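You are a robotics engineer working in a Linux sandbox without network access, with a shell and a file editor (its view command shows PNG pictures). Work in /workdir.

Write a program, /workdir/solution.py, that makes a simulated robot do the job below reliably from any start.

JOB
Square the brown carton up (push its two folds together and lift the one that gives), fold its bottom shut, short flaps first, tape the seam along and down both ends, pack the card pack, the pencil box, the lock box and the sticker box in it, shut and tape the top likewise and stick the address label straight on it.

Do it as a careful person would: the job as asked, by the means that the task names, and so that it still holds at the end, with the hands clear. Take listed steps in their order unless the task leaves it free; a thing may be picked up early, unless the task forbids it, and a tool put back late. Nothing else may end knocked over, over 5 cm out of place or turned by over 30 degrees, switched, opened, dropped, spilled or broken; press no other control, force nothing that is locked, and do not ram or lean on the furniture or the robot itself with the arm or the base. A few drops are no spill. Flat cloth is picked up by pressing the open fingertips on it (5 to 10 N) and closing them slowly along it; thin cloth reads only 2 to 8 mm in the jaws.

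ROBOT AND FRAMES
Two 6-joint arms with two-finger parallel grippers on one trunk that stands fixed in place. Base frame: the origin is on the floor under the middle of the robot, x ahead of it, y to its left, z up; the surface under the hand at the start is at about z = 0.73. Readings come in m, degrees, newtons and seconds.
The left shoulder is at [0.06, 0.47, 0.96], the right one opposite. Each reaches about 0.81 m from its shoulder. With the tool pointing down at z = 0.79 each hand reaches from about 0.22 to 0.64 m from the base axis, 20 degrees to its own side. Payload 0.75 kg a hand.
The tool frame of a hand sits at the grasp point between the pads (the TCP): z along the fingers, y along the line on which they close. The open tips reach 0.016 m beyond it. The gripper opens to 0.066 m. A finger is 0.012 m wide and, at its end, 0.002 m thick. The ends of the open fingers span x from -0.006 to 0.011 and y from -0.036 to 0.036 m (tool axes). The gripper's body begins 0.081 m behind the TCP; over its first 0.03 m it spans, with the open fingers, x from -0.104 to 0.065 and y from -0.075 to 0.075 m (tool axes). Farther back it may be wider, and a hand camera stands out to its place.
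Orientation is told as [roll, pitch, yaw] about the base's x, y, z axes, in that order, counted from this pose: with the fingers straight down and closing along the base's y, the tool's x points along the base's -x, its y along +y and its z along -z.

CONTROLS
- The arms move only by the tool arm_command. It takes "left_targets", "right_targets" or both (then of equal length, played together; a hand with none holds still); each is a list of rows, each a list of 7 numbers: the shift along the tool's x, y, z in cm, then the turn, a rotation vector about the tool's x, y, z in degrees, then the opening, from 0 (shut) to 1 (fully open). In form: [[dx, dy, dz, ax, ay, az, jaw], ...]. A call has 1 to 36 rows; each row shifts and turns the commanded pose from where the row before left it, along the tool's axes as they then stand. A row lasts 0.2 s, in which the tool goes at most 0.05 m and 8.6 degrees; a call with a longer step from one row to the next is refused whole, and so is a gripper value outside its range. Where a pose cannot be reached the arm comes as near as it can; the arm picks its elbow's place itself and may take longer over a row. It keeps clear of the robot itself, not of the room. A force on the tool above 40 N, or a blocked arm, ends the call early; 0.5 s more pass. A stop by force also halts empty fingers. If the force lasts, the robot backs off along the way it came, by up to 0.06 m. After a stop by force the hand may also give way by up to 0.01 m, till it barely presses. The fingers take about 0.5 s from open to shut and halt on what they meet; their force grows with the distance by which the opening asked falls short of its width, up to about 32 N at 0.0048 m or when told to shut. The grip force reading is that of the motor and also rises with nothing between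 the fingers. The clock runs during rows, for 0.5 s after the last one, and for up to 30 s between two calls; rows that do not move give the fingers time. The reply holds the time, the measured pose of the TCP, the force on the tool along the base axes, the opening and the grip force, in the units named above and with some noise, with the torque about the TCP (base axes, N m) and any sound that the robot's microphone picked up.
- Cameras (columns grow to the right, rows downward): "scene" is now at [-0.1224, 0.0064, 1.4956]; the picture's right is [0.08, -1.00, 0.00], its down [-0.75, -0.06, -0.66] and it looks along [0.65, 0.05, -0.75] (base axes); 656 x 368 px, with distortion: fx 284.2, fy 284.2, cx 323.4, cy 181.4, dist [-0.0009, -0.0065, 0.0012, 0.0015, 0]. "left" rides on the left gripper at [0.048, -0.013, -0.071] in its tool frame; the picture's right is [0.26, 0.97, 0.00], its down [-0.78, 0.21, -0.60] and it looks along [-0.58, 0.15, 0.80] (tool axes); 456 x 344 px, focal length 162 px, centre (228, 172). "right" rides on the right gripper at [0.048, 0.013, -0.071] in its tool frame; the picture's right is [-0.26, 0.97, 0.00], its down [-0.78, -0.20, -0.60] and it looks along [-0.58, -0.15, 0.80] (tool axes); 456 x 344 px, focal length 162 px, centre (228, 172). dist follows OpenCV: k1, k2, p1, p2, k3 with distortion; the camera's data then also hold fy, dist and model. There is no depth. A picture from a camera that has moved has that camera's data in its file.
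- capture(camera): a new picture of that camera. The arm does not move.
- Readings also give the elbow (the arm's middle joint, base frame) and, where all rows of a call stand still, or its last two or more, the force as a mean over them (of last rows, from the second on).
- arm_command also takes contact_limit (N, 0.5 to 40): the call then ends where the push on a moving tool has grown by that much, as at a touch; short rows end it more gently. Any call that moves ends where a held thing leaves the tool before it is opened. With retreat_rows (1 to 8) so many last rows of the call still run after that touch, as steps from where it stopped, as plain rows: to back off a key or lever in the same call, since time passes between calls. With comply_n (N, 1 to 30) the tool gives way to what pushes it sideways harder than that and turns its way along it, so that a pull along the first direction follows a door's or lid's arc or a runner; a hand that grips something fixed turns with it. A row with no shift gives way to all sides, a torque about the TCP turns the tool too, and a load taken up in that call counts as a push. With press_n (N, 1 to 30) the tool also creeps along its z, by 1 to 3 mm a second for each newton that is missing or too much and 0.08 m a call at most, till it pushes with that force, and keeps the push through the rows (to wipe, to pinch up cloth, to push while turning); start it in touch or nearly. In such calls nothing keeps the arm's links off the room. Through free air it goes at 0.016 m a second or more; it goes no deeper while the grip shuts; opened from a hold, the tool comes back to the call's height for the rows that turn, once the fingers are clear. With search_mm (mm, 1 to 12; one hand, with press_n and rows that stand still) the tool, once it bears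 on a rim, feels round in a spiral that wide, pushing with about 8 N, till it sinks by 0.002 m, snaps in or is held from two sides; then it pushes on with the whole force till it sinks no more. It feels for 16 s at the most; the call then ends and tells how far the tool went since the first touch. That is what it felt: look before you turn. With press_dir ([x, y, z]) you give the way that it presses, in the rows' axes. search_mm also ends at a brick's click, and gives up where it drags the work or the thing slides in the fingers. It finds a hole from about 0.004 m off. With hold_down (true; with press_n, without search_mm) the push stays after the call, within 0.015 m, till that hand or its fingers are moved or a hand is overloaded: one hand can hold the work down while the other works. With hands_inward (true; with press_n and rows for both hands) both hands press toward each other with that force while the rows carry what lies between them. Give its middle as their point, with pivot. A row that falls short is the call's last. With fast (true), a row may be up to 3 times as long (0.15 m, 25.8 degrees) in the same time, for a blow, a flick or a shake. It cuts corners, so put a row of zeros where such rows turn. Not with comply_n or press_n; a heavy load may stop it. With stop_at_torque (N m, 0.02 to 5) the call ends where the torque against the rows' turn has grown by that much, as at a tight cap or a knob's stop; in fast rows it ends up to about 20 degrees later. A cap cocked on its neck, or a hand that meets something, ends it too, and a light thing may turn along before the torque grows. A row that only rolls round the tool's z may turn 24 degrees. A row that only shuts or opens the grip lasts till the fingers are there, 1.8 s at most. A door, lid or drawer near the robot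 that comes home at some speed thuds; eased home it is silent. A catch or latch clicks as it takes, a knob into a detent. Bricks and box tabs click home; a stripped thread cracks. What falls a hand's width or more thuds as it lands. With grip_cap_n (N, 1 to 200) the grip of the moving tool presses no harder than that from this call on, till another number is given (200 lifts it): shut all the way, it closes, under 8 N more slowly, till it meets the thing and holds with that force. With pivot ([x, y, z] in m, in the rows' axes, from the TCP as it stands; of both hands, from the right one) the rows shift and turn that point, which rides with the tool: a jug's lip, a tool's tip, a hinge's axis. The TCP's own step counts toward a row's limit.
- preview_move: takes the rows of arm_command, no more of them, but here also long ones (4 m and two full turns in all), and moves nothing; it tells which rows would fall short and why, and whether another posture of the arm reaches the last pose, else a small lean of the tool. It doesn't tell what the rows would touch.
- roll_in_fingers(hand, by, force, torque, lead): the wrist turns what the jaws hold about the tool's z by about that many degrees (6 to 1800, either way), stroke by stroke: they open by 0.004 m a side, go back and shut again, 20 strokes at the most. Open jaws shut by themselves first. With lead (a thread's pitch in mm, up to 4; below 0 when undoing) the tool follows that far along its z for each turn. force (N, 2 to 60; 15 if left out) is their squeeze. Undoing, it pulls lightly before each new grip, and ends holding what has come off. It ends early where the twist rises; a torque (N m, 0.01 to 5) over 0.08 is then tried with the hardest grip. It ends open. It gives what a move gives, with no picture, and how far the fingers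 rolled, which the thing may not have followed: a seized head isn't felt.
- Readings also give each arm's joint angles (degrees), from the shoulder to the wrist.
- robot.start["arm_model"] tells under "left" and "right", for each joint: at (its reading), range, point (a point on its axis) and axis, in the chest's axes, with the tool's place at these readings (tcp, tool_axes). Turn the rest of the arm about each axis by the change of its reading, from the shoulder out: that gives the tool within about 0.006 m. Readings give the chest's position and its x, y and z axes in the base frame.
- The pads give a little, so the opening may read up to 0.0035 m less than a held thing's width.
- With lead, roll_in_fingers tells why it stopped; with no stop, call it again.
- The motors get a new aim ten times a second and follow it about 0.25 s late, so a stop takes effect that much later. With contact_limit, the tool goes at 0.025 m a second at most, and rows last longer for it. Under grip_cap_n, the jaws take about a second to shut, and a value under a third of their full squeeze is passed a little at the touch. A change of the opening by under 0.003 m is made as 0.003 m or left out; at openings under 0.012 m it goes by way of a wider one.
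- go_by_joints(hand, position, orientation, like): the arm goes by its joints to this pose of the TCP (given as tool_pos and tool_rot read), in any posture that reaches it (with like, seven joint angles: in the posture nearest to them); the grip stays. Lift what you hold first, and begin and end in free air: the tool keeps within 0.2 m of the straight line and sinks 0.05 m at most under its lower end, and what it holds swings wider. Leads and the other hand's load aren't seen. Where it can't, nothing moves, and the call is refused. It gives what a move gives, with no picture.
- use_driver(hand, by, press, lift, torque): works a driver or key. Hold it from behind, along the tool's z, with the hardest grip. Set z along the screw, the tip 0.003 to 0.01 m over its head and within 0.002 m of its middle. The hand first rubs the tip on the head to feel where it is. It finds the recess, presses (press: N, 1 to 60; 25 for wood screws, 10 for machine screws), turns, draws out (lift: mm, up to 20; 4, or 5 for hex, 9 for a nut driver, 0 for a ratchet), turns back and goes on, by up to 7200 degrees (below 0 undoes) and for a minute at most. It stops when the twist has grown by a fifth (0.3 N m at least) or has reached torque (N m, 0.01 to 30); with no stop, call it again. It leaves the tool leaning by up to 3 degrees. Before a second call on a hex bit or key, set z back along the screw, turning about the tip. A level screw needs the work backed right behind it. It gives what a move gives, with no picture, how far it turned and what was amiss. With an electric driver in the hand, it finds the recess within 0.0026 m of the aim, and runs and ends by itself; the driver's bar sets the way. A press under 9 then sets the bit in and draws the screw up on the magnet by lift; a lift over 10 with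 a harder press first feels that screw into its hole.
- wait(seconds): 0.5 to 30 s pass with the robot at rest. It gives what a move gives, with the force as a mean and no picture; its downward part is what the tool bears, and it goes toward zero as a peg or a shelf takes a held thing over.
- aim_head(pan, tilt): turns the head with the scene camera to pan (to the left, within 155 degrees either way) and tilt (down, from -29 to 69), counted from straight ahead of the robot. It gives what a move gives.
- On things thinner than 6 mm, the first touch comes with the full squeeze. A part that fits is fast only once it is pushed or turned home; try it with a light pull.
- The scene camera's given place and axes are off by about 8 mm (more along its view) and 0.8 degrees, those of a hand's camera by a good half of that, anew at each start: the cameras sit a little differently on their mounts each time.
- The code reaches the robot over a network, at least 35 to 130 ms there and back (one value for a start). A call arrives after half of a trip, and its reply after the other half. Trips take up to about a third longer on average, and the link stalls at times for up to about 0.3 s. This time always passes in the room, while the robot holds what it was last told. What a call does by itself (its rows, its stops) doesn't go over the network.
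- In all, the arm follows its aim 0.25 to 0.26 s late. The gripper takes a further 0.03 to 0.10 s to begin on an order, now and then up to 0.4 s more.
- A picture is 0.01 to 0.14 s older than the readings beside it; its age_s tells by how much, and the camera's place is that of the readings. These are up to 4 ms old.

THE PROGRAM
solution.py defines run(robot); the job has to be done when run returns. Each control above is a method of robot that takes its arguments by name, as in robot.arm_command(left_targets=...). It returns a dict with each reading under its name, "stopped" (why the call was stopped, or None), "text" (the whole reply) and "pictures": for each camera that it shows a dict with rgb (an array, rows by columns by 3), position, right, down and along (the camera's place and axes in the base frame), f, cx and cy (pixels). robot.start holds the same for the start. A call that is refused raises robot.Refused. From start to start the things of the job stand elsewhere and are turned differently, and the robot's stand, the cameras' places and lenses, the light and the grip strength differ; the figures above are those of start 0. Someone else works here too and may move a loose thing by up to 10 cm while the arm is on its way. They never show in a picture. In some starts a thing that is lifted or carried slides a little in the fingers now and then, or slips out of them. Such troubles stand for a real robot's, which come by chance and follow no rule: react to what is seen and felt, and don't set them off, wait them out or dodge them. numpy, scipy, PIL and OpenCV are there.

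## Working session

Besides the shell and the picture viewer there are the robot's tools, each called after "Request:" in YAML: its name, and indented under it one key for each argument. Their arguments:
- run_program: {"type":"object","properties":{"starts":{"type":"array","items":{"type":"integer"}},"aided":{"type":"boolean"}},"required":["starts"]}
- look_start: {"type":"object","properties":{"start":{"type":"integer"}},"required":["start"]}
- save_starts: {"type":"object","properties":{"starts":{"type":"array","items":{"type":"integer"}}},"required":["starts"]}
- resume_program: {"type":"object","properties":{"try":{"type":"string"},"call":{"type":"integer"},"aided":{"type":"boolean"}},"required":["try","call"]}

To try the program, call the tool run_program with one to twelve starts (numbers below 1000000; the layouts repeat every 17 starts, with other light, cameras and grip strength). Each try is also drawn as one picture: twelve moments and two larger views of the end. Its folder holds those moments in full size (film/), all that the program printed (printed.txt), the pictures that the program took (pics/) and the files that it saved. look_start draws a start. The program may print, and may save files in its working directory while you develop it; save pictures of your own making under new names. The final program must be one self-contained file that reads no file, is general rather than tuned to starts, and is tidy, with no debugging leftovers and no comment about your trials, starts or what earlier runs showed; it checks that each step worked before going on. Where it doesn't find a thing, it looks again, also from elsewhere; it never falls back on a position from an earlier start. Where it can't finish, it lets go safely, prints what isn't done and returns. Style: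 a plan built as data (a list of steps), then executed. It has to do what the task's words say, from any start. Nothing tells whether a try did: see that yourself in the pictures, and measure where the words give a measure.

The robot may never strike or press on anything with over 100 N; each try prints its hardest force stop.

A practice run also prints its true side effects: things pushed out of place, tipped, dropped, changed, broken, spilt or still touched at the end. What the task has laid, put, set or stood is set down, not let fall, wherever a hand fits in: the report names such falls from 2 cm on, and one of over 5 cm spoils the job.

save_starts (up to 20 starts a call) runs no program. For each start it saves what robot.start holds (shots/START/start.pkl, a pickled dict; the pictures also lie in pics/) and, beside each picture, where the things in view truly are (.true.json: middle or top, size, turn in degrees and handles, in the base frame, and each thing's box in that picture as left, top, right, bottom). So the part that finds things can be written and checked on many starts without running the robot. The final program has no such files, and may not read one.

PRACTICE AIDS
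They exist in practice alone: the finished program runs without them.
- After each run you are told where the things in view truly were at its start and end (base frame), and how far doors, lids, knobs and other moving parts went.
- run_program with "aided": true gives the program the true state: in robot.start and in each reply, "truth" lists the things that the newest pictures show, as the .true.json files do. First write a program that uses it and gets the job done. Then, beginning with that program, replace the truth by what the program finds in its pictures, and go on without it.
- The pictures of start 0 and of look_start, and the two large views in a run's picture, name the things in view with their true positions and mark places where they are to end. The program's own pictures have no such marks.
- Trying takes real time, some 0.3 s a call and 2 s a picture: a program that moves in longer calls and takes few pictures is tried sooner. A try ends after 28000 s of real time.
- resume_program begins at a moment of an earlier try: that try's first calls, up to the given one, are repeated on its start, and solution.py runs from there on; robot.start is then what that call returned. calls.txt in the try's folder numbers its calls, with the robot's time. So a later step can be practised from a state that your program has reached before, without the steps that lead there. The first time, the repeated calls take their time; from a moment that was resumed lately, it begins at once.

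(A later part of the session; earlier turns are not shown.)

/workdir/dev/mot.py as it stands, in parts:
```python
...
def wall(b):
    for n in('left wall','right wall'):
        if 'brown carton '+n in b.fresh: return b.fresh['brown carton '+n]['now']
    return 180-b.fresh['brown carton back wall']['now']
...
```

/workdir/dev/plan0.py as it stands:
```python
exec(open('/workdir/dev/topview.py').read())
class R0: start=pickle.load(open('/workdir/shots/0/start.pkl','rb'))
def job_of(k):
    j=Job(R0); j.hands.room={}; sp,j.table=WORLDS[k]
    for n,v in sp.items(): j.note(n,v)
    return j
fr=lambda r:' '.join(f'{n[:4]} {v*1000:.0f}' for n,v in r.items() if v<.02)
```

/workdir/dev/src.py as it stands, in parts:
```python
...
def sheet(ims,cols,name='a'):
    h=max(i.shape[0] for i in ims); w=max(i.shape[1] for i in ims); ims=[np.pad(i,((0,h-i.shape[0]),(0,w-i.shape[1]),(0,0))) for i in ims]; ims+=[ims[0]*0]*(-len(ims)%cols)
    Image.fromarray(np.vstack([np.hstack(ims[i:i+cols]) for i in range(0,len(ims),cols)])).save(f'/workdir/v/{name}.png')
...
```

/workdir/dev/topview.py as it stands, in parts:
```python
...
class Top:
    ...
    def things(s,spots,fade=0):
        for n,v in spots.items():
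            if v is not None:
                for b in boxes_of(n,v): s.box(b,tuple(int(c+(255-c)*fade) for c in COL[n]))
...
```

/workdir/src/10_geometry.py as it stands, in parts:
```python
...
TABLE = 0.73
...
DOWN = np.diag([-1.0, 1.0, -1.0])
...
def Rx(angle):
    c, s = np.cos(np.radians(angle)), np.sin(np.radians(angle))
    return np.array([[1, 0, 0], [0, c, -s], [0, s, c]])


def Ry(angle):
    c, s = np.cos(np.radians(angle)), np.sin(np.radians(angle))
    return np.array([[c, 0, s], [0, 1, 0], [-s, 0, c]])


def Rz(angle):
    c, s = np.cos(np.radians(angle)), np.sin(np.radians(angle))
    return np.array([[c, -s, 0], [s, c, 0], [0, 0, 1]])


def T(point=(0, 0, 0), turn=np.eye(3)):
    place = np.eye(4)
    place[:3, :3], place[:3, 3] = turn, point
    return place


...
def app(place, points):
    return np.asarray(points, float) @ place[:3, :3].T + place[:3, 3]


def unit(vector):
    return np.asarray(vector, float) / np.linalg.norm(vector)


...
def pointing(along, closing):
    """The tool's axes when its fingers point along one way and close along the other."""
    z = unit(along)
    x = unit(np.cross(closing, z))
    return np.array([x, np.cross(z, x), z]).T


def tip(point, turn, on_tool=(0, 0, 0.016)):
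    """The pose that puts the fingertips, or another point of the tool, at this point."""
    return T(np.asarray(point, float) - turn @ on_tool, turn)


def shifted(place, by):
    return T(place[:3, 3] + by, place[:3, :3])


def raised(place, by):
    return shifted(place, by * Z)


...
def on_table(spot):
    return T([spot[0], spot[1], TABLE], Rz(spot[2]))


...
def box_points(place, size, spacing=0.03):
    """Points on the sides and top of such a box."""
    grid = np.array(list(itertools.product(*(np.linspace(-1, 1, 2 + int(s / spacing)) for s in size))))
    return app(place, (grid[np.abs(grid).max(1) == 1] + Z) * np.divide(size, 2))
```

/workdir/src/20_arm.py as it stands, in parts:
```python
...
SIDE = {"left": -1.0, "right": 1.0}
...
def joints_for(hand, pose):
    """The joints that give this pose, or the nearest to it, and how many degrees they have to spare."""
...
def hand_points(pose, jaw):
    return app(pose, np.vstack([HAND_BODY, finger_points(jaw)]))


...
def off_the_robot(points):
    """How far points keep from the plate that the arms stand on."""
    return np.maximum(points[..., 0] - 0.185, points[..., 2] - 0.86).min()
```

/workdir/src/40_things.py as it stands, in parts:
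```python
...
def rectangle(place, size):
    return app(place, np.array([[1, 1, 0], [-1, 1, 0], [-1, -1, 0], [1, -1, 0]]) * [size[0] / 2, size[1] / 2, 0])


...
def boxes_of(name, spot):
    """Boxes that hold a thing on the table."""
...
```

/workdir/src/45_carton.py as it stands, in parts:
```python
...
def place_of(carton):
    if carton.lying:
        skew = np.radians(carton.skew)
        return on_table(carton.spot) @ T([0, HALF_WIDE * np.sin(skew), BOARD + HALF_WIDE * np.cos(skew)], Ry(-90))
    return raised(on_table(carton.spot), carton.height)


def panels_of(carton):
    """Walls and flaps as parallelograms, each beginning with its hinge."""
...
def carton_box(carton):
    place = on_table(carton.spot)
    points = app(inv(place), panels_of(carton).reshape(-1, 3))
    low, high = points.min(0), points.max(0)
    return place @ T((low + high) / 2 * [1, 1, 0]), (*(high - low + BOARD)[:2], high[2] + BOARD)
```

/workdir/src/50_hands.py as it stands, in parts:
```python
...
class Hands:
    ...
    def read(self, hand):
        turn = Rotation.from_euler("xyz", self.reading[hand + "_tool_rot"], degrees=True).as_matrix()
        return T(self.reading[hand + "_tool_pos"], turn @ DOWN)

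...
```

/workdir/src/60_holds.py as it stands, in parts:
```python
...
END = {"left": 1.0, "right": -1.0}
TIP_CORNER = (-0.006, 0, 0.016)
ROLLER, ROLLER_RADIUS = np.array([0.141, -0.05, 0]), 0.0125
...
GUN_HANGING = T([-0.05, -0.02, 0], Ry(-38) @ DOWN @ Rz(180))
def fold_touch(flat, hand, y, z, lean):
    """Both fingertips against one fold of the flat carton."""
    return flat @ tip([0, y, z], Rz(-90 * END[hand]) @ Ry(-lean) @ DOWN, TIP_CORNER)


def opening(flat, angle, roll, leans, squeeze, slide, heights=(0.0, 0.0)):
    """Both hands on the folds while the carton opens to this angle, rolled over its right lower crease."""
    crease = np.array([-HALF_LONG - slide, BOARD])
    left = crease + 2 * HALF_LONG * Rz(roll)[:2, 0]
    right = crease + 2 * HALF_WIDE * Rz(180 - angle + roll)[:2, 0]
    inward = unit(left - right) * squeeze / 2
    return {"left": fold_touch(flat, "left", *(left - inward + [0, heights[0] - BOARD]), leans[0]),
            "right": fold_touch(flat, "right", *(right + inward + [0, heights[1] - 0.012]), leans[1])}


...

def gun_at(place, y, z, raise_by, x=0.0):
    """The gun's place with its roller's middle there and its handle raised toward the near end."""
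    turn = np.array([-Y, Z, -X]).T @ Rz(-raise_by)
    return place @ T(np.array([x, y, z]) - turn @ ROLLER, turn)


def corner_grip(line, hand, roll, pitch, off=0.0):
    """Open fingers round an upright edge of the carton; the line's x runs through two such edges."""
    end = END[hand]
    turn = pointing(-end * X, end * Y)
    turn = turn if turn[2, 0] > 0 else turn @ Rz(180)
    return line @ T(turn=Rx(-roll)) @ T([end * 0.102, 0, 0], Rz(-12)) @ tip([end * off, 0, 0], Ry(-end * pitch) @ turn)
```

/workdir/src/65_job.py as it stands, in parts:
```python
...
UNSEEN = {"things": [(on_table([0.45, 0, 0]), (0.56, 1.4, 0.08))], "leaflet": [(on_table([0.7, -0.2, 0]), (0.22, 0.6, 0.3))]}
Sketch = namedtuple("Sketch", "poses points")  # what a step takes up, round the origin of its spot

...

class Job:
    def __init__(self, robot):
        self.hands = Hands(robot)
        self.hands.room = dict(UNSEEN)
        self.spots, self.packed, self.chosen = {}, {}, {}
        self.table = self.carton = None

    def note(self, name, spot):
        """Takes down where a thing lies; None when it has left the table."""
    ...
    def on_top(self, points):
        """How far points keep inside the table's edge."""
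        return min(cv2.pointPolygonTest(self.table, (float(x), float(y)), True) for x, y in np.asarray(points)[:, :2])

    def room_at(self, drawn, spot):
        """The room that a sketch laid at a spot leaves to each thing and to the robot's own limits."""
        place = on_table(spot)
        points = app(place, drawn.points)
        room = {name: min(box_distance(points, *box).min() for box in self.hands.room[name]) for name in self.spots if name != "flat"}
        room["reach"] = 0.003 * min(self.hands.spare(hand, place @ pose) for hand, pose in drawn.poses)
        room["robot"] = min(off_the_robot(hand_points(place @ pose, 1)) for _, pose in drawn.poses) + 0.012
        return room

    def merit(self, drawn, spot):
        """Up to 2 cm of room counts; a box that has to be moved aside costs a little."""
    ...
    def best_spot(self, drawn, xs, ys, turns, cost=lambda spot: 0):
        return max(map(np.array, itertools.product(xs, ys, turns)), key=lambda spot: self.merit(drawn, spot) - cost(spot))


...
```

```bash
cd /workdir; python3 - <<'EOF'
p='src/60_holds.py'; s=open(p).read()
a=s.index('def opening('); b=s.index('def gun_at(')
s=s[:a]+'''def opening(flat, angle, roll, leans, force):
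    """Both hands pushing on the folds while the carton opens to this angle, rolled over its right lower crease."""
    crease = np.array([-HALF_LONG, BOARD])
    left = crease + (2 * HALF_LONG + BOARD) * Rz(roll)[:2, 0] - [0, 0.002 - roll * 0.0003]
    right = crease + (2 * HALF_WIDE + BOARD) * Rz(180 - angle + roll)[:2, 0] - [0, 0.006 - roll * 0.0003]
    push = flat[:3, :3] @ [0, *unit(left - right) * force]
    return {hand: (fold_touch(flat, hand, *point, lean), -END[hand] * push) for hand, point, lean in zip(SIDE, (left, right), leans)}


def roof_pinch(skew, pitch=30):
    """The right hand on the upper bottom flap of the lying carton, in the carton's place; the flap bends with the pitch."""
    hinge = (HALF_WIDE + BOARD / 2) * Rz(skew)[:, 0] + [0, -0.005, LONG_HINGE]
    return T(hinge, Ry(pitch)) @ T((FLAP - 0.012) * Z, Rx(25) @ Rz(-90) @ DOWN)


def flap_pinch(place, hand, flap, angle, skew=0.0, lean=None, reach=0.054):
    """A light pinch in which a flap can swing, and the way the outer finger pushes."""
    along, tilt, leans = {0: (-0.07, -25, (30, 6, 24, 42, 44)), 2: (-0.02, 0, (25, 6, 20, 28, 28))}.get(flap, (0, 0, (30, 6, 24, 42, 44)))
    lean = np.interp(angle, (-40, 0, 45, 90, 115), leans) if lean is None else lean
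    across = np.radians(abs(angle + lean))
    gap = (BOARD * np.cos(across) + (FLAP - reach) * np.sin(across)) * np.clip((100 - angle - lean) / 25, 0, 1)
    hinge = place @ T(turn=Rz(90 * flap - 90)) @ T([along, (HALF_WIDE, HALF_LONG)[flap % 2], (LONG_HINGE, SHORT_HINGE)[flap % 2]], Rz(skew))
    pose = hinge @ tip(Rx(angle) @ [0, BOARD, reach], Rx(-lean) @ Ry(tilt) @ DOWN, (0, gap / 2, 0.016))
    return pose @ T(turn=Rz(90 - 90 * END[hand])), -hinge[:3, :3] @ Rx(angle) @ Y


def toggle(place, x, y, z, lean=33, away=0):
    """The right hand's open fingers over both short flaps, leaning over the right wall."""
    return place @ tip([x, y, SHORT_HINGE + z], Rx(away) @ Ry(-lean) @ DOWN)


def holding(place, x, z=0.0, y=0.065):
    """The left hand's shut fingers laid over the shut flaps."""
    return place @ tip([x, y, LID + 0.002 + z], Rz(-90) @ Rx(-60) @ Ry(-8) @ DOWN)


'''+s[b:]
s=s.replace('''T([end * 0.102, 0, 0], Rz(-12))''','''T([end * 0.102, 0, 0], Rz(DIAGONAL - 45))''').replace('TIP_CORNER = ','DIAGONAL = 36.0\nTIP_CORNER = ')
open(p,'w').write(s)
EOF
cat > /tmp/a.py <<'EOF'
exec(open('/workdir/dev/plan0.py').read())
# roof pinch against the old one
tube=Carton([.4,-.08,0],-20,OPEN,ON_FLAPS,True)
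P=place_of(tube)@roof_pinch(-20); print(P[:3,3],P[:3,:3]-Ry(30)@Rz(25)@pointing(X,-Z))
def ppts(c,skip=()):
    pa=panels_of(c); u=np.linspace(0,1,25); out=[]
    for f in pa: out.append((f[0]+(f[1]-f[0])*u[:,None,None]+(f[3]-f[0])*u[None,::2,None]).reshape(-1,3))
    return out
def dense(P,jaw):
    pts=hand_points(P,jaw); return pts
for spot in([.39,-.09,52],):
  for hh in (ON_FLAPS,ON_BOTTOM):
    M=raised(on_table(spot),hh); print(spot,hh); o=0 if hh>.1 else -35
    def show(n,h,P,other=None,c=None,jaw=.2,oj=1):
        q,m=joints_for(h,P); pts=hand_points(P,jaw); t=''
        if c is not None:
            C=Carton(spot,0,c,hh); pa=panels_of(C); longs=[f for f,p in zip(ppts(C),pa) if abs(np.linalg.norm(p[1]-p[0])-.214)<.003 and p[:,2].min()>TABLE+hh]
            t=' flaps '+str([round(cdist(pts,f).min()*1000) for f in longs])
        print(f'  {n:30}',q.round(0),round(m),round(off_the_robot(pts)*1000),'low',round((pts[:,2].min()-TABLE)*1000),'' if other is None else round(cdist(pts,hand_points(other,oj)).min()*1000),t)
    tg=toggle(M,.045,0,-.02); show('toggle','right',tg,flap_pinch(M,'left',1,112)[0],(o,105,o,105),1,0)
    for a in (0,60,90,112): show(f'near {a}','left',flap_pinch(M,'left',1,a)[0],None,(o,a,o,a)); show(f'far {a}','right',flap_pinch(M,'right',3,a)[0],None,(o,a,o,a))
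    for a in (o,20,40): show(f'long {a}','left',flap_pinch(M,'left',0,a)[0],tg)
    L=flap_pinch(M,'left',0,40)[0]
    for w in((.045,0,-.02,33,0),(.03,-.005,.005,25,5),(.01,-.015,.04,15,10),(-.005,-.03,.075,12,15),(-.01,-.04,.11,12,15)): show(f'out {w}','right',toggle(M,*w),L,(40,90,o,90),.3,.3)
    L=flap_pinch(M,'left',0,90)[0]
    for a in (o,45,70,92): show(f'rlong {a}','right',flap_pinch(M,'right',2,a)[0],L,oj=0)
    R=flap_pinch(M,'right',2,92)[0]
    for x in(-.018,.045): show(f'hold {x}','left',holding(M,x),R,oj=0,jaw=0)
EOF
python3 /tmp/a.py
```

```text
[ 0.299 -0.137  0.909] [[-0.732  1.     0.   ]
 [ 1.813  0.     0.   ]
 [ 0.423  1.732 -0.   ]]
[0.39, -0.09, 52] 0.122
  toggle                         [49. 24. 98.  4. 26. -7.] 20 121 low 141 12  flaps [33, 10]
  near 0                         [ 65.  38.  51.  -3.  85. 117.] 19 105 low 217   flaps [62, 47]
  far 0                          [ 35.  36.  54.   6.  91. -17.] 23 225 low 217   flaps [62, 47]
  near 60                        [ 66.  32.  72. -18.  51. 127.] 38 110 low 192   flaps [39, 16]
  far 60                         [ 31.  40.  57.  28.  94. -21.] 26 217 low 192   flaps [39, 16]
  near 90                        [ 68.  30.  85. -39.  32. 148.] 26 60 low 162   flaps [15, 12]
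  far 90                         [ 28.  46.  57.  38.  95. -26.] 24 225 low 162   flaps [15, 12]
  near 112                       [ 69.  32.  89. -47.  29. 157.] 18 55 low 141   flaps [6, 12]
  far 112                        [ 28.  48.  58.  39.  94. -29.] 22 229 low 141   flaps [6, 12]
  long 0                         [56. 23. 79. -3. 52. 20.] 46 129 low 219 41 
  long 20                        [55. 23. 80.  6. 49. 17.] 43 128 low 217 20 
  long 40                        [54. 24. 83. 17. 44. 12.] 38 120 low 210 10 
  out (0.045, 0, -0.02, 33, 0)   [49. 24. 98.  4. 26. -7.] 20 121 low 141 18  flaps [6, 10]
  out (0.03, -0.005, 0.005, 25, 5) [ 46.  22.  91.  11.  42. -11.] 36 138 low 165 23  flaps [3, 4]
  out (0.01, -0.015, 0.04, 15, 10) [ 42.  23.  81.  14.  63. -13.] 47 157 low 200 34  flaps [12, 8]
  out (-0.005, -0.03, 0.075, 12, 15) [ 38.  22.  76.  18.  74. -16.] 48 171 low 234 58  flaps [29, 42]
  out (-0.01, -0.04, 0.11, 12, 15) [ 37.  21.  71.  18.  80. -15.] 46 198 low 269 79  flaps [56, 66]
  rlong 0                        [45. 11. 94.  1. 69. 83.] 57 144 low 221 96 
  rlong 45                       [45. 11. 97.  3. 51. 82.] 45 139 low 209 73 
  rlong 70                       [ 45.  12. 103.   4.  41.  81.] 35 120 low 187 77 
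  rlong 92                       [ 45.  12. 107.   6.  32.  79.] 26 117 low 166 80 
  hold -0.018                    [ 46.  42.  74.  68.  63. -21.] 28 108 low 155 58 
  hold 0.045                     [ 39.  41.  76.  67.  69. -25.] 29 146 low 155 96 
[0.39, -0.09, 52] 0.049
  toggle                         [ 49.  32. 100.   7.  15. -10.] 9 115 low 68 12  flaps [33, 25]
  near 0                         [ 65.  40.  62.  -3.  73. 117.] 30 83 low 144   flaps [87, 81]
  far 0                          [ 35.  38.  65.   6.  79. -18.] 32 225 low 144   flaps [87, 81]
  near 60                        [ 66.  37.  78. -21.  41. 132.] 33 59 low 119   flaps [53, 54]
  far 60                         [ 31.  44.  64.  28.  84. -27.] 26 217 low 119   flaps [53, 54]
  near 90                        [ 68.  38.  88. -52.  25. 162.] 13 42 low 89   flaps [27, 32]
  far 90                         [ 28.  51.  61.  38.  88. -32.] 19 225 low 89   flaps [27, 32]
  near 112                       [ 69.  40.  90. -64.  23. 175.] 0 36 low 68   flaps [20, 23]
  far 112                        [ 28.  55.  60.  39.  88. -34.] 15 229 low 68   flaps [20, 23]
  long -35                       [ 44.  27.  94.  39.  35. -16.] 29 136 low 132 62 
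  long 20                        [55. 28. 87.  8. 37. 15.] 31 93 low 144 20 
  long 40                        [54. 29. 89. 22. 33.  6.] 27 88 low 137 10 
  out (0.045, 0, -0.02, 33, 0)   [ 49.  32. 100.   7.  15. -10.] 9 115 low 68 18  flaps [6, 25]
  out (0.03, -0.005, 0.005, 25, 5) [ 46.  29.  96.  14.  31. -15.] 25 132 low 92 23  flaps [3, 35]
  out (0.01, -0.015, 0.04, 15, 10) [ 42.  28.  88.  15.  52. -17.] 42 149 low 127 34  flaps [12, 52]
  out (-0.005, -0.03, 0.075, 12, 15) [ 38.  26.  84.  19.  63. -20.] 44 163 low 161 58  flaps [29, 66]
  out (-0.01, -0.04, 0.11, 12, 15) [ 37.  23.  82.  19.  68. -19.] 47 171 low 196 79  flaps [56, 96]
  rlong -35                      [ 44.   4. 124.   7.  29.  77.] 23 71 low 135 143 
  rlong 45                       [ 45.  17. 104.   4.  39.  81.] 33 112 low 136 73 
  rlong 70                       [ 45.  19. 108.   6.  29.  79.] 23 111 low 114 77 
  rlong 92                       [ 45.  21. 112.   9.  20.  75.] 14 110 low 93 80 
  hold -0.018                    [ 46.  50.  75.  73.  60. -30.] 20 108 low 82 58 
  hold 0.045                     [ 39.  49.  77.  70.  66. -33.] 21 146 low 82 96 
```

```bash
cd /workdir; python3 - <<'EOF'
p='src/60_holds.py'; s=open(p).read()
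s=s.replace("T((FLAP - 0.012) * Z, Rx(25) @ Rz(-90) @ DOWN)","T((FLAP - 0.012) * Z, Ry(90) @ Rz(25) @ pointing(X, -Z))")
s=s.replace("return pose @ T(turn=Rz(90 - 90 * END[hand])),","return pose @ T(turn=Rz(180 * (flap > 0))),")
s=s.replace("def flap_pinch(place, hand, flap,","def flap_pinch(place, flap,").replace(".get(flap, (0, 0, (30, 6, 24, 42, 44)))",".get(flap, (0, 0, (30, 6, 24, 43, 48)))")
s=s.replace('''def gun_at(''','''def item_grip(turn, pitch, along=0.0, height=0.005):
    """The fingers on the long sides of a box, in the box's place."""
    return T(turn=Rz(turn)) @ tip([along, 0, height + 0.006 * abs(np.sin(np.radians(pitch)))], Ry(pitch) @ DOWN)


def stack_place(place, end, height):
    """The place of a box in the carton, in the half toward this end."""
    return place @ T([0, end * 0.0505, 2 * BOARD - ON_BOTTOM + height], Rz(-90 * end))


def spreading(place, hand, angle):
    """Shut fingers inside a long flap, pushing it outward to this angle."""
    side = END[hand]
    point = [side * HALF_WIDE, 0, LONG_HINGE] + Ry(-side * angle) @ [-side * 0.003, 0, 0.058]
    return place @ tip(point, Rz(90 - 90 * side) @ Ry(8) @ Rz(90) @ DOWN)


def gun_at(''')
open(p,'w').write(s)
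EOF
cat > src/62_sketches.py <<'EOF'
# ---------------------------------------------------------------- the room that the steps take up

Sketch = namedtuple("Sketch", "poses points")
FLAP_HANDS = ("left", "left", "right", "right")
FOLD_LEANS = {"left": 13, "right": 22}
OPENING = np.array([[35, 0, 20, 20, 12], [80, 0, 45, 10, 8], [105, 12, 55, 0, 8], [135, 25, 70, 0, 8], [110, 8, 60, 0, 6], [85, 0, 50, 0, 2]])
LYING_SKEW = -20.0
TOGGLE_OUT = ((0.032, -0.005, 0.005, 25, 5), (0.012, -0.015, 0.04, 15, 10), (-0.005, -0.03, 0.075, 12, 15), (-0.01, -0.04, 0.12, 12, 15))
STAND_TURN, SPREAD = -45.0, -35.0
FLIP_HEIGHT, FLIP_PITCH = 0.022, 26.0
STACKS = {"card pack": (1, None), "pencil box": (-1, None), "lock box": (-1, "pencil box"), "sticker box": (1, "card pack")}
GUN_POINTS = np.vstack([box_points(raised(place, -TABLE - GUN_HEIGHT), size) for place, size in boxes_of("gun", [0, 0, 0])])


def sketch(poses, points=()):
    """What a step takes up round the origin of its spot, from (hand, pose, jaw) and further arrays of points."""
    return Sketch([pose[:2] for pose in poses], np.vstack([hand_points(*pose[1:]) for pose in poses] + list(points)))


def carton_points(turn, height, flaps=OPEN, skew=0.0, lying=False):
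    return box_points(*carton_box(Carton([0, 0, turn], skew, flaps, height, lying))) - TABLE * Z


def diagonal(spot, height, flipped=False):
    """The line through two upright edges of the carton round which it is turned over."""
    return raised(on_table(spot), height) @ T(turn=Rz(90 + (DIAGONAL if flipped else -DIAGONAL)))


def popping_sketch():
    poses = [(hand, fold_touch(T(), hand, y, z, FOLD_LEANS[hand]), 0.7) for hand, y in zip(SIDE, (0.123, -0.275)) for z in (0.002, 0.05)]
    return sketch(poses, [box_points(FLAT_MIDDLE, FLAT_SIZE)])


def opening_sketch():
    poses = [(hand, pose, 0.7) for angle, roll, *leans, force in OPENING[1:] for hand, (pose, _) in opening(T(), angle, roll, leans, force).items()]
    pinch = raised(place_of(Carton([0, 0, 0], LYING_SKEW, OPEN, ON_FLAPS, True)), -TABLE) @ roof_pinch(LYING_SKEW)
    poses += [("right", shifted(pinch, by), 1) for by in ([0, 0, 0], [-0.028, 0, -0.025])]
    return sketch(poses, [carton_points(0, ON_FLAPS, skew=LYING_SKEW, lying=True)])


def working_sketch():
    poses, points = [], [carton_points(turn, ON_FLAPS) for turn in np.linspace(STAND_TURN, 0, 4)]
    for height, rest in ((ON_FLAPS, 0), (ON_BOTTOM, SPREAD)):
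        place = T(height * Z)
        poses += [(hand, flap_pinch(place, flap, angle)[0], 0.5) for flap, hand in enumerate(FLAP_HANDS) for angle in ((rest, 92), (0, 112))[flap % 2]]
        poses += [("right", toggle(place, 0.045, 0, -0.02), 1), ("left", holding(place, -0.018), 0), ("left", holding(place, 0.045), 0)]
        guns = [gun_at(place, *at) for at in ((-0.135, 0.07, 82), (-0.12, 0.005, 82), (0, 0.06, 55), (0.121, 0.045, 30), (0.121, 0.01, 30))]
        poses += [("right", gun @ GUN_HANGING, 0.33) for gun in guns]
        points += [app(gun, GUN_POINTS) for gun in guns] + [carton_points(0, height, (rest, 0, rest, 0))]
    line = raised(diagonal([0, 0, 0], ON_FLAPS - FLIP_HEIGHT), -TABLE)
    poses += [(hand, corner_grip(line, hand, 0, FLIP_PITCH, off), 1) for hand in SIDE for off in (0, 0.04)]
    return sketch(poses + [("right", T(ON_FLAPS * Z, Rz(STAND_TURN)) @ roof_pinch(LYING_SKEW, 0), 1)], points)


def packing_sketch():
    place, line = T(ON_BOTTOM * Z), raised(diagonal([0, 0, 0], ON_BOTTOM + FLIP_HEIGHT, True), -TABLE)
    poses = [(hand, corner_grip(line, hand, 180, -FLIP_PITCH, off), 1) for hand in SIDE for off in (0, 0.04)]
    poses += [("left", raised(stack_place(place, end, 0) @ item_grip(0, 0, 0.014), up), 1) for end in (1, -1) for up in (0, 0.2)]
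    poses += [(FLAP_HANDS[flap], flap_pinch(place, flap, 0)[0], 1) for flap in (1, 3)]
    return sketch(poses, [carton_points(turn, ON_BOTTOM) for turn in (0, 30, 60)])


EOF
python3 - <<'EOF'
p='/workdir/src/65_job.py'; s=open(p).read()
a=s.index('Sketch = '); b=s.index('class Job')
s=s[:a]+'\n\n'+s[b:]
open(p,'w').write(s)
EOF
cat > dev/plan2.py <<'EOF'
exec(open('/workdir/dev/plan0.py').read())
P,O,W,K=popping_sketch(),opening_sketch(),working_sketch(),packing_sketch()
def one(k):
    j=job_of(k); t=time.time(); f=j.spots['flat']; out=[]; top=Top(j.table,tag=k); top.things(j.spots)
    for n,d,xs,ys,ts,c in(('pop',P,np.r_[f[0],np.arange(.36,.49,.02)],np.r_[f[1],np.arange(-.24,-.01,.02)],[f[2],-20,-10,0,10],lambda s:.02*np.linalg.norm((s-f)*[1,1,.002])+.002*np.any(s!=f)),
        ('open',O,np.arange(.39,.47,.02),np.arange(-.26,-.05,.02),[-10,0,10],lambda s:0),
        ('work',W,np.arange(.37,.43,.01),np.arange(-.13,-.04,.015),[45,50,55,60],lambda s:0),
        ('pack',K,np.arange(.33,.42,.015),np.arange(-.06,.04,.015),[-45,-38,-31,-24],lambda s:0)):
        s=j.best_spot(d,xs,ys,ts,c); out.append(f'{n} {s[0]*100:.0f},{s[1]*100:.0f},{s[2]:.0f} {fr(j.room_at(d,s))}')
        pts=app(on_table(s),d.points); 
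        for p in top.P(pts[pts[:,2]<TABLE+.045]).astype(int): cv2.circle(top.im,tuple(p),0,{'pop':(200,120,0),'open':(0,200,200),'work':(255,100,255),'pack':(0,200,0)}[n])
    return f'{k} {time.time()-t:.0f}s '+' | '.join(out),top.im
if __name__=='__main__':
    import multiprocessing as mp
    r=mp.Pool(2).map(one,range(17)); print('\n'.join(x[0] for x in r)); sheet([x[1] for x in r],4)
EOF
OMP_NUM_THREADS=1 python3 dev/plan2.py
```

```text
0 4s pop 40,-10,-20 feed 19 | open 45,-16,0 feed 17 reac 15 | work 37,-8,55 robo 15 | pack 34,2,-31 stic 0 feed 9 reac 11
1 4s pop 48,-14,14 reac 20 | open 43,-10,10 card -12 lock 12 | work 37,-10,60 card 15 lock 14 robo 15 | pack 36,2,-31 card 0 penc 18 lock -3 reac 11
2 4s pop 33,-18,-10 penc 8 | open 41,-14,0 penc -2 stic 10 reac 15 robo 12 | work 40,-12,50 penc 0 stic 13 reac 16 robo 15 | pack 36,3,-31 card 0 penc -5 lock 16 stic -13 reac 12
3 4s pop 36,-14,-10  | open 39,-10,10 lock 5 stic -12 feed 16 reac 13 robo 12 | work 39,-10,50 stic 14 robo 15 | pack 34,2,-31 card 0 lock -3 stic -13 feed 19 reac 11
4 4s pop 39,-12,-10 penc 17 | open 43,-10,10 penc -6 | work 37,-10,55 penc 0 robo 15 | pack 36,3,-31 card 0 penc -5 lock 12 feed 19 reac 12
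5 4s pop 38,-16,0 card 17 | open 45,-14,0 card 18 penc -8 | work 38,-12,55 card 0 penc 14 robo 15 | pack 36,3,-31 card -11 penc 0 lock -3 reac 12
6 4s pop 40,-16,0  | open 45,-12,10 penc 0 stic 13 | work 37,-10,55 penc 16 stic -0 robo 15 | pack 36,2,-31 penc 13 stic -13 reac 11
7 4s pop 36,-20,0 card -8 penc 16 | open 41,-8,10 card 0 penc 0 lock -13 stic 13 robo 15 | work 37,-10,55 card 0 penc 0 robo 15 | pack 34,2,-31 card -4 penc 19 lock -3 reac 11
8 4s pop 38,-16,0 lock 16 | open 43,-10,10 penc 17 lock -13 | work 37,-10,55 lock -4 robo 15 | pack 36,3,-31 lock 0 stic 16 reac 12
9 4s pop 40,-14,-10  | open 43,-12,10 card -12 penc -2 feed 15 reac 14 | work 37,-10,55 penc 15 robo 15 | pack 36,3,-31 card 0 penc -5 stic 19 feed 14 reac 12
10 4s pop 32,-12,0  | open 43,-10,10 card -8 | work 37,-10,55 robo 15 | pack 36,3,-31 card 0 lock 12 reac 12
11 4s pop 33,-2,-10 stic -7 gun 18 robo 19 | open 43,-10,10 penc 17 | work 37,-13,45 gun 5 reac 10 robo 15 | pack 36,2,-31 stic 0 reac 11
12 4s pop 38,-8,-10  | open 43,-10,10  | work 37,-8,55 robo 15 | pack 36,3,-31 card 0 lock 20 stic 18 reac 12
13 4s pop 34,-20,0 card 13 | open 41,-16,0 card 14 penc -8 feed 8 reac 4 robo 12 | work 38,-12,55 card 0 penc 0 robo 15 | pack 36,3,-31 card -11 penc -5 lock -3 reac 12
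14 4s pop 44,-10,-10 penc 18 | open 43,-10,10 card -10 | work 37,-10,55 card 16 robo 15 | pack 36,3,-31 card 0 penc 19 reac 12
15 4s pop 40,-16,10 card -11 penc 19 lock -13 | open 39,-14,-10 card 0 penc -8 lock 0 feed 4 robo 3 | work 37,-12,55 card 0 penc 0 lock -4 reac 17 robo 15 | pack 34,2,-31 card 0 penc -5 lock -3 stic 12 reac 11
16 4s pop 42,-12,-12  | open 45,-12,10 lock 12 feed 19 | work 37,-10,55 robo 15 | pack 36,3,-31 card 0 lock -3 reac 12
```

View /workdir/v/a.png

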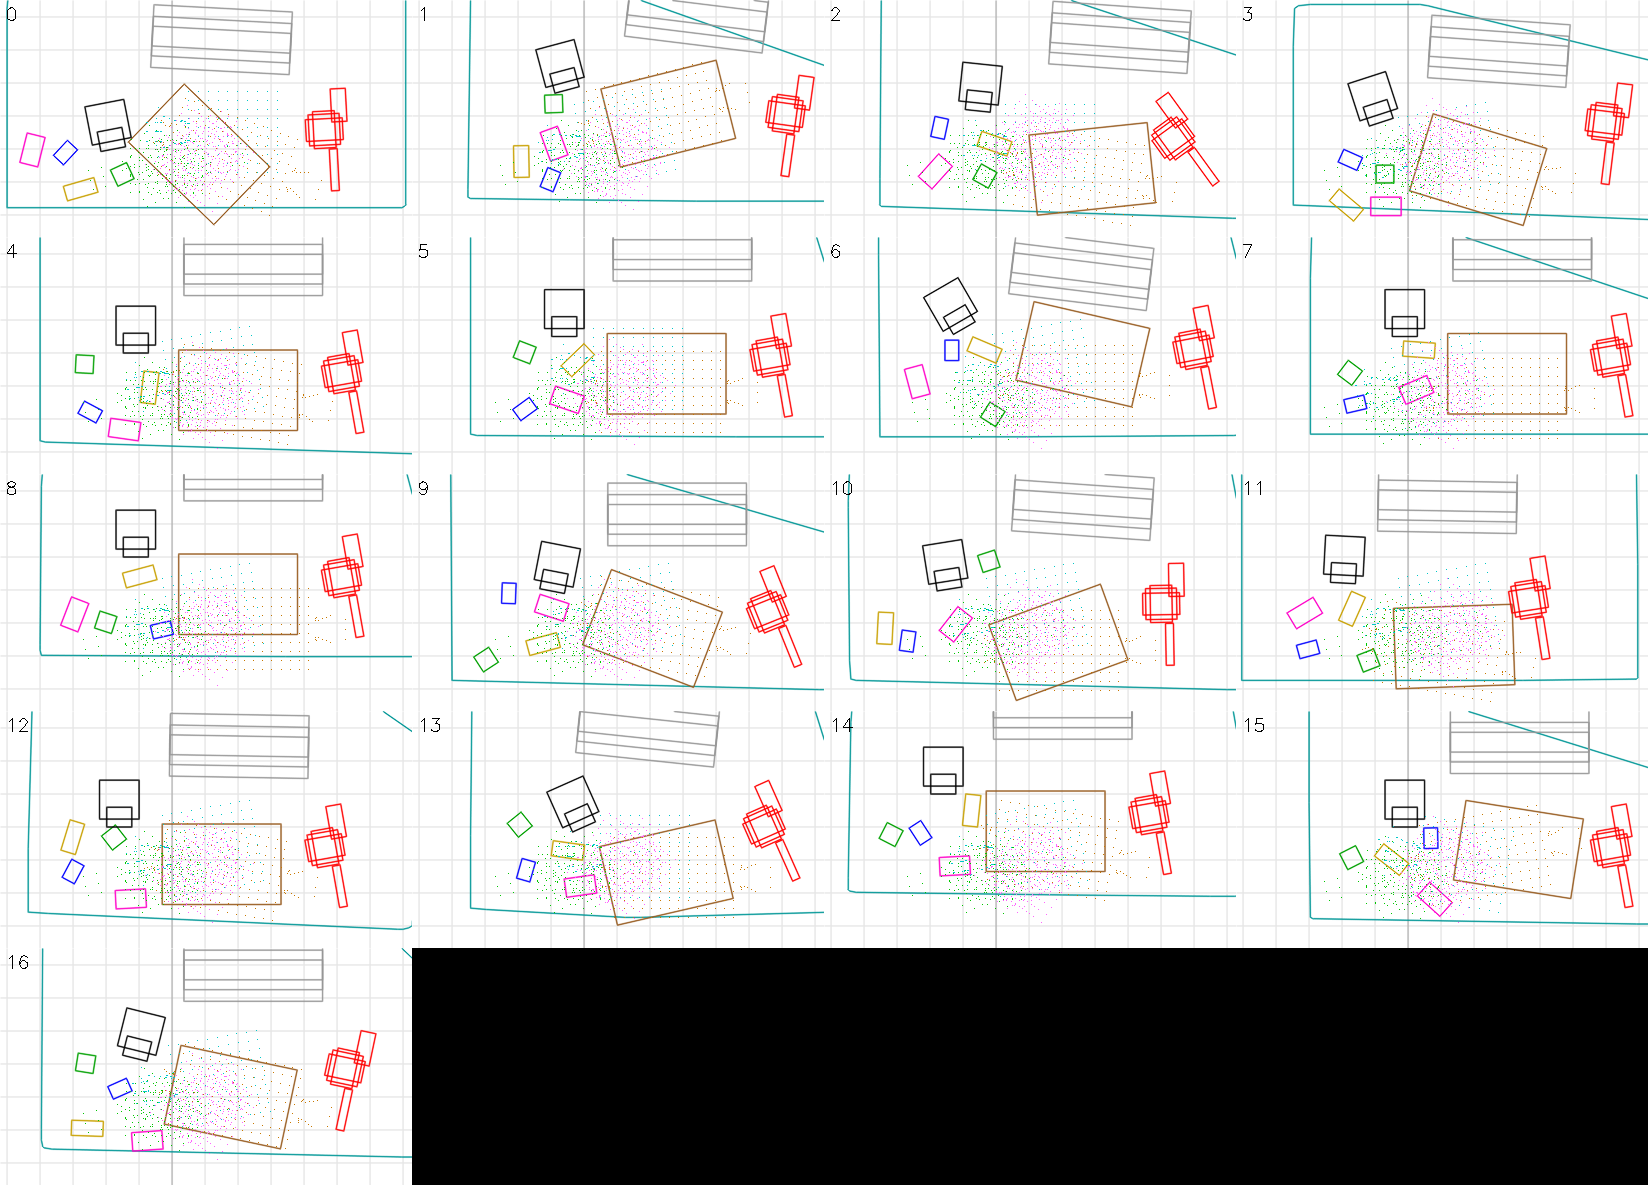

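```bash
cd /workdir; python3 - <<'EOF'
p='src/62_sketches.py'; s=open(p).read()
s=s.replace('"poses points")','"poses points feet")')
s=s.replace('''def sketch(poses, points=()):
    """What a step takes up round the origin of its spot, from (hand, pose, jaw) and further arrays of points."""
    return Sketch([pose[:2] for pose in poses], np.vstack([hand_points(*pose[1:]) for pose in poses] + list(points)))
''','''def sketch(poses, points, feet):
    """What a step takes up round the origin of its spot: (hand, pose, jaw), further points, and points that need the table under them."""
    return Sketch([pose[:2] for pose in poses], np.vstack([hand_points(*pose[1:]) for pose in poses] + points), feet)
''')
s=s.replace("sketch(poses, [box_points(FLAT_MIDDLE, FLAT_SIZE)])","sketch(poses, [box_points(FLAT_MIDDLE, FLAT_SIZE)], rectangle(FLAT_MIDDLE, (0.07, 0.36)))")
s=s.replace("skew=LYING_SKEW, lying=True)])","skew=LYING_SKEW, lying=True)], rectangle(T(), (0.13, 0.21)))")
s=s.replace("@ roof_pinch(LYING_SKEW, 0), 1)], points)","@ roof_pinch(LYING_SKEW, 0), 1)], points, rectangle(T(), (0.07, 0.14)))")
s=s.replace('''    poses += [("left", raised(stack_place(place, end, 0) @ item_grip(0, 0, 0.014), up), 1) for end in (1, -1) for up in (0, 0.2)]
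''','''    poses += [("left", stack_place(place, end, 0.06) @ item_grip(0, 0, 0.014), 1) for end in (1, -1)]
    poses += [(hand, spreading(place, hand, angle), 0) for hand in SIDE for angle in (0, -70)]
''')
s=s.replace("for turn in (0, 30, 60)])","for turn in (0, 30)], rectangle(T(), (0.07, 0.12)))")
open(p,'w').write(s)
p='src/60_holds.py'; s=open(p).read()
a=s.index('def spreading('); b=s.index('def gun_at(')
s=s[:a]+'''def spreading(place, hand, angle):
    """Shut fingers inside a long flap, pushing it outward to this angle; the left hand has the right flap."""
    side = place @ T(turn=Rz(90 + 90 * END[hand]))
    return side @ tip([HALF_WIDE, 0, LONG_HINGE] + Ry(-angle) @ [-0.004, 0, 0.058], Ry(12) @ DOWN)


'''+s[b:]
open(p,'w').write(s)
p='src/65_job.py'; s=open(p).read()
s=s.replace('''        return room

''','''        room["table"] = self.on_top(app(place, drawn.feet))
        return room

''')
open(p,'w').write(s)
EOF
sed -i "s/np.arange(.37,.43,.01),np.arange(-.13,-.04,.015)/np.arange(.37,.44,.01),np.arange(-.13,-.04,.015)/; s/np.arange(.33,.42,.015),np.arange(-.06,.04,.015)/np.arange(.34,.43,.01),np.arange(-.04,.05,.01)/" dev/plan2.py; OMP_NUM_THREADS=1 python3 dev/plan2.py | sed 's/card [-0-9]*/C/g; s/penc [-0-9]*/P/g; s/lock [-0-9]*/L/g; s/stic [-0-9]*/S/g'
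cat > /tmp/a.py <<'EOF'
exec(open('/workdir/dev/plan0.py').read())
for n,d,s in(('pack',packing_sketch(),[.38,0,-31]),('open',opening_sketch(),[.41,-.16,0]),('work',working_sketch(),[.41,-.10,52])):
    print(n)
    for h,p in d.poses:
        P=on_table(s)@p; q,m=joints_for(h,P)
        if m<16 or n=='pack': print('  ',h,q.round(0),round(m),round(off_the_robot(hand_points(P,1))*1000),p[:3,3])
EOF
python3 /tmp/a.py
```

```text
0 5s pop 40,-10,-20 feed 19 | open 45,-16,0 feed 17 reac 15 | work 37,-8,55 robo 15 | pack 35,-2,-31 S feed 19 reac 18
1 5s pop 48,-14,14 reac 20 | open 43,-10,10 C L | work 37,-10,60 C L robo 15 | pack 36,-1,-31 C L
2 5s pop 33,-18,-10 P | open 41,-14,0 P S reac 15 robo 12 | work 40,-12,50 P S reac 16 robo 15 | pack 36,-1,-31 C P S
3 5s pop 36,-14,-10  | open 39,-10,10 L S feed 16 reac 13 robo 12 | work 39,-10,50 S robo 15 | pack 35,-2,-31 C L S reac 18
4 5s pop 39,-12,-10 P | open 43,-10,10 P | work 37,-10,55 P robo 15 | pack 36,-1,-31 C P L
5 5s pop 38,-16,0 C | open 45,-14,0 C P | work 38,-12,55 C P robo 15 | pack 36,-1,-31 C P L
6 5s pop 40,-16,0  | open 45,-12,10 P S | work 37,-10,55 P S robo 15 | pack 36,-1,-31 P S
7 5s pop 36,-20,0 C P | open 41,-8,10 C P L S robo 15 | work 37,-10,55 C P robo 15 | pack 36,-1,-31 C L
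8 5s pop 38,-16,0 L | open 43,-10,10 P L | work 40,-10,50 L robo 15 | pack 37,-1,-31 L S reac 7 tabl 9
9 5s pop 40,-14,-10  | open 43,-12,10 C P feed 15 reac 14 | work 37,-10,55 P robo 15 | pack 36,-1,-31 C P
10 5s pop 32,-12,0  | open 43,-10,10 C | work 37,-10,55 robo 15 | pack 36,-1,-31 C
11 5s pop 33,-2,-10 S gun 18 robo 19 | open 43,-10,10 P | work 37,-13,45 gun 5 reac 10 robo 15 | pack 36,-1,-31 S
12 5s pop 38,-8,-10  | open 43,-10,10  | work 37,-8,55 robo 15 | pack 36,-1,-31 C
13 5s pop 34,-20,0 C | open 41,-16,0 C P feed 8 reac 4 robo 12 | work 38,-12,55 C P robo 15 | pack 35,-1,-31 C P L feed 17 reac 17
14 5s pop 44,-10,-10 P | open 43,-10,10 C | work 40,-10,50 C robo 15 | pack 37,-1,-31 C P reac 7 tabl 13
15 5s pop 40,-16,10 C P L | open 39,-14,-10 C P L feed 4 robo 3 | work 37,-12,55 C P L reac 17 robo 15 | pack 36,-1,-31 C P L feed 19
16 5s pop 42,-12,-12  | open 45,-12,10 L feed 19 | work 37,-10,55 robo 15 | pack 36,-1,-31 C
pack
   left [  34.   34.  126.  129.   50. -162.] 13 84 [-0.07   0.093  0.078]
   left [  29.   32.  132.  126.   54. -166.] 9 74 [-0.098  0.121  0.078]
   right [  26.   42.  103.   83.   62. -141.] 28 150 [ 0.07  -0.093  0.078]
   right [  20.   42.  105.   80.   65. -142.] 28 160 [ 0.098 -0.121  0.078]
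   left [ 52.  50.  57.  -0.  73. -69.] 20 139 [0.    0.037 0.089]
   left [ 59.  59.  39.  -0.  82. 118.] 9 102 [ 0.    -0.037  0.089]
   left [  62.   26.   85.   -7.   59. -146.] 29 81 [-0.074  0.     0.169]
   left [  66.   21.  101.   -9.   48. -140.] 35 37 [-0.131  0.     0.134]
   right [44. 59. 25. 12. 99. 77.] 0 199 [0.074 0.    0.169]
   right [ 39.  69.  11.  12. 103.  72.] -6 248 [0.131 0.    0.134]
   left [  43.   39.   64.    6.   76. -169.] 6 153 [0.    0.108 0.161]
   right [55. 22. 93.  1. 59. 86.] 48 83 [-0.    -0.108  0.161]
open
   left [  46.   56.   76.   69.   32. -100.] 14 150 [-0.     0.125  0.009]
   left [  44.   54.   83.   99.   39. -129.] 16 150 [-0.     0.124  0.037]
   left [  45.   56.   78.   82.   33. -113.] 14 150 [-0.     0.125  0.008]
   right [  61.   -2.  154. -132.   41.   80.] 4 25 [-0.101 -0.057  0.179]
   right [  69.    3.  157. -129.   49.   86.] 1 0 [-0.129 -0.057  0.154]
work
   left [ 63.  44.  40.  -3.  90. -65.] 9 102 [0.    0.108 0.234]
   right [ 42.  22. 110.  13.  21.  69.] 15 128 [-0.028 -0.02   0.111]
   right [ 25.  60.  51.  41.  94. -34.] 10 244 [-0.    -0.065  0.085]
   right [ 46.  33.  99.  12.  16. -17.] 10 135 [0.036 0.    0.084]
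   right [ 28.  11. 107.  54.  17. -73.] 11 191 [ 0.    -0.123  0.247]
```

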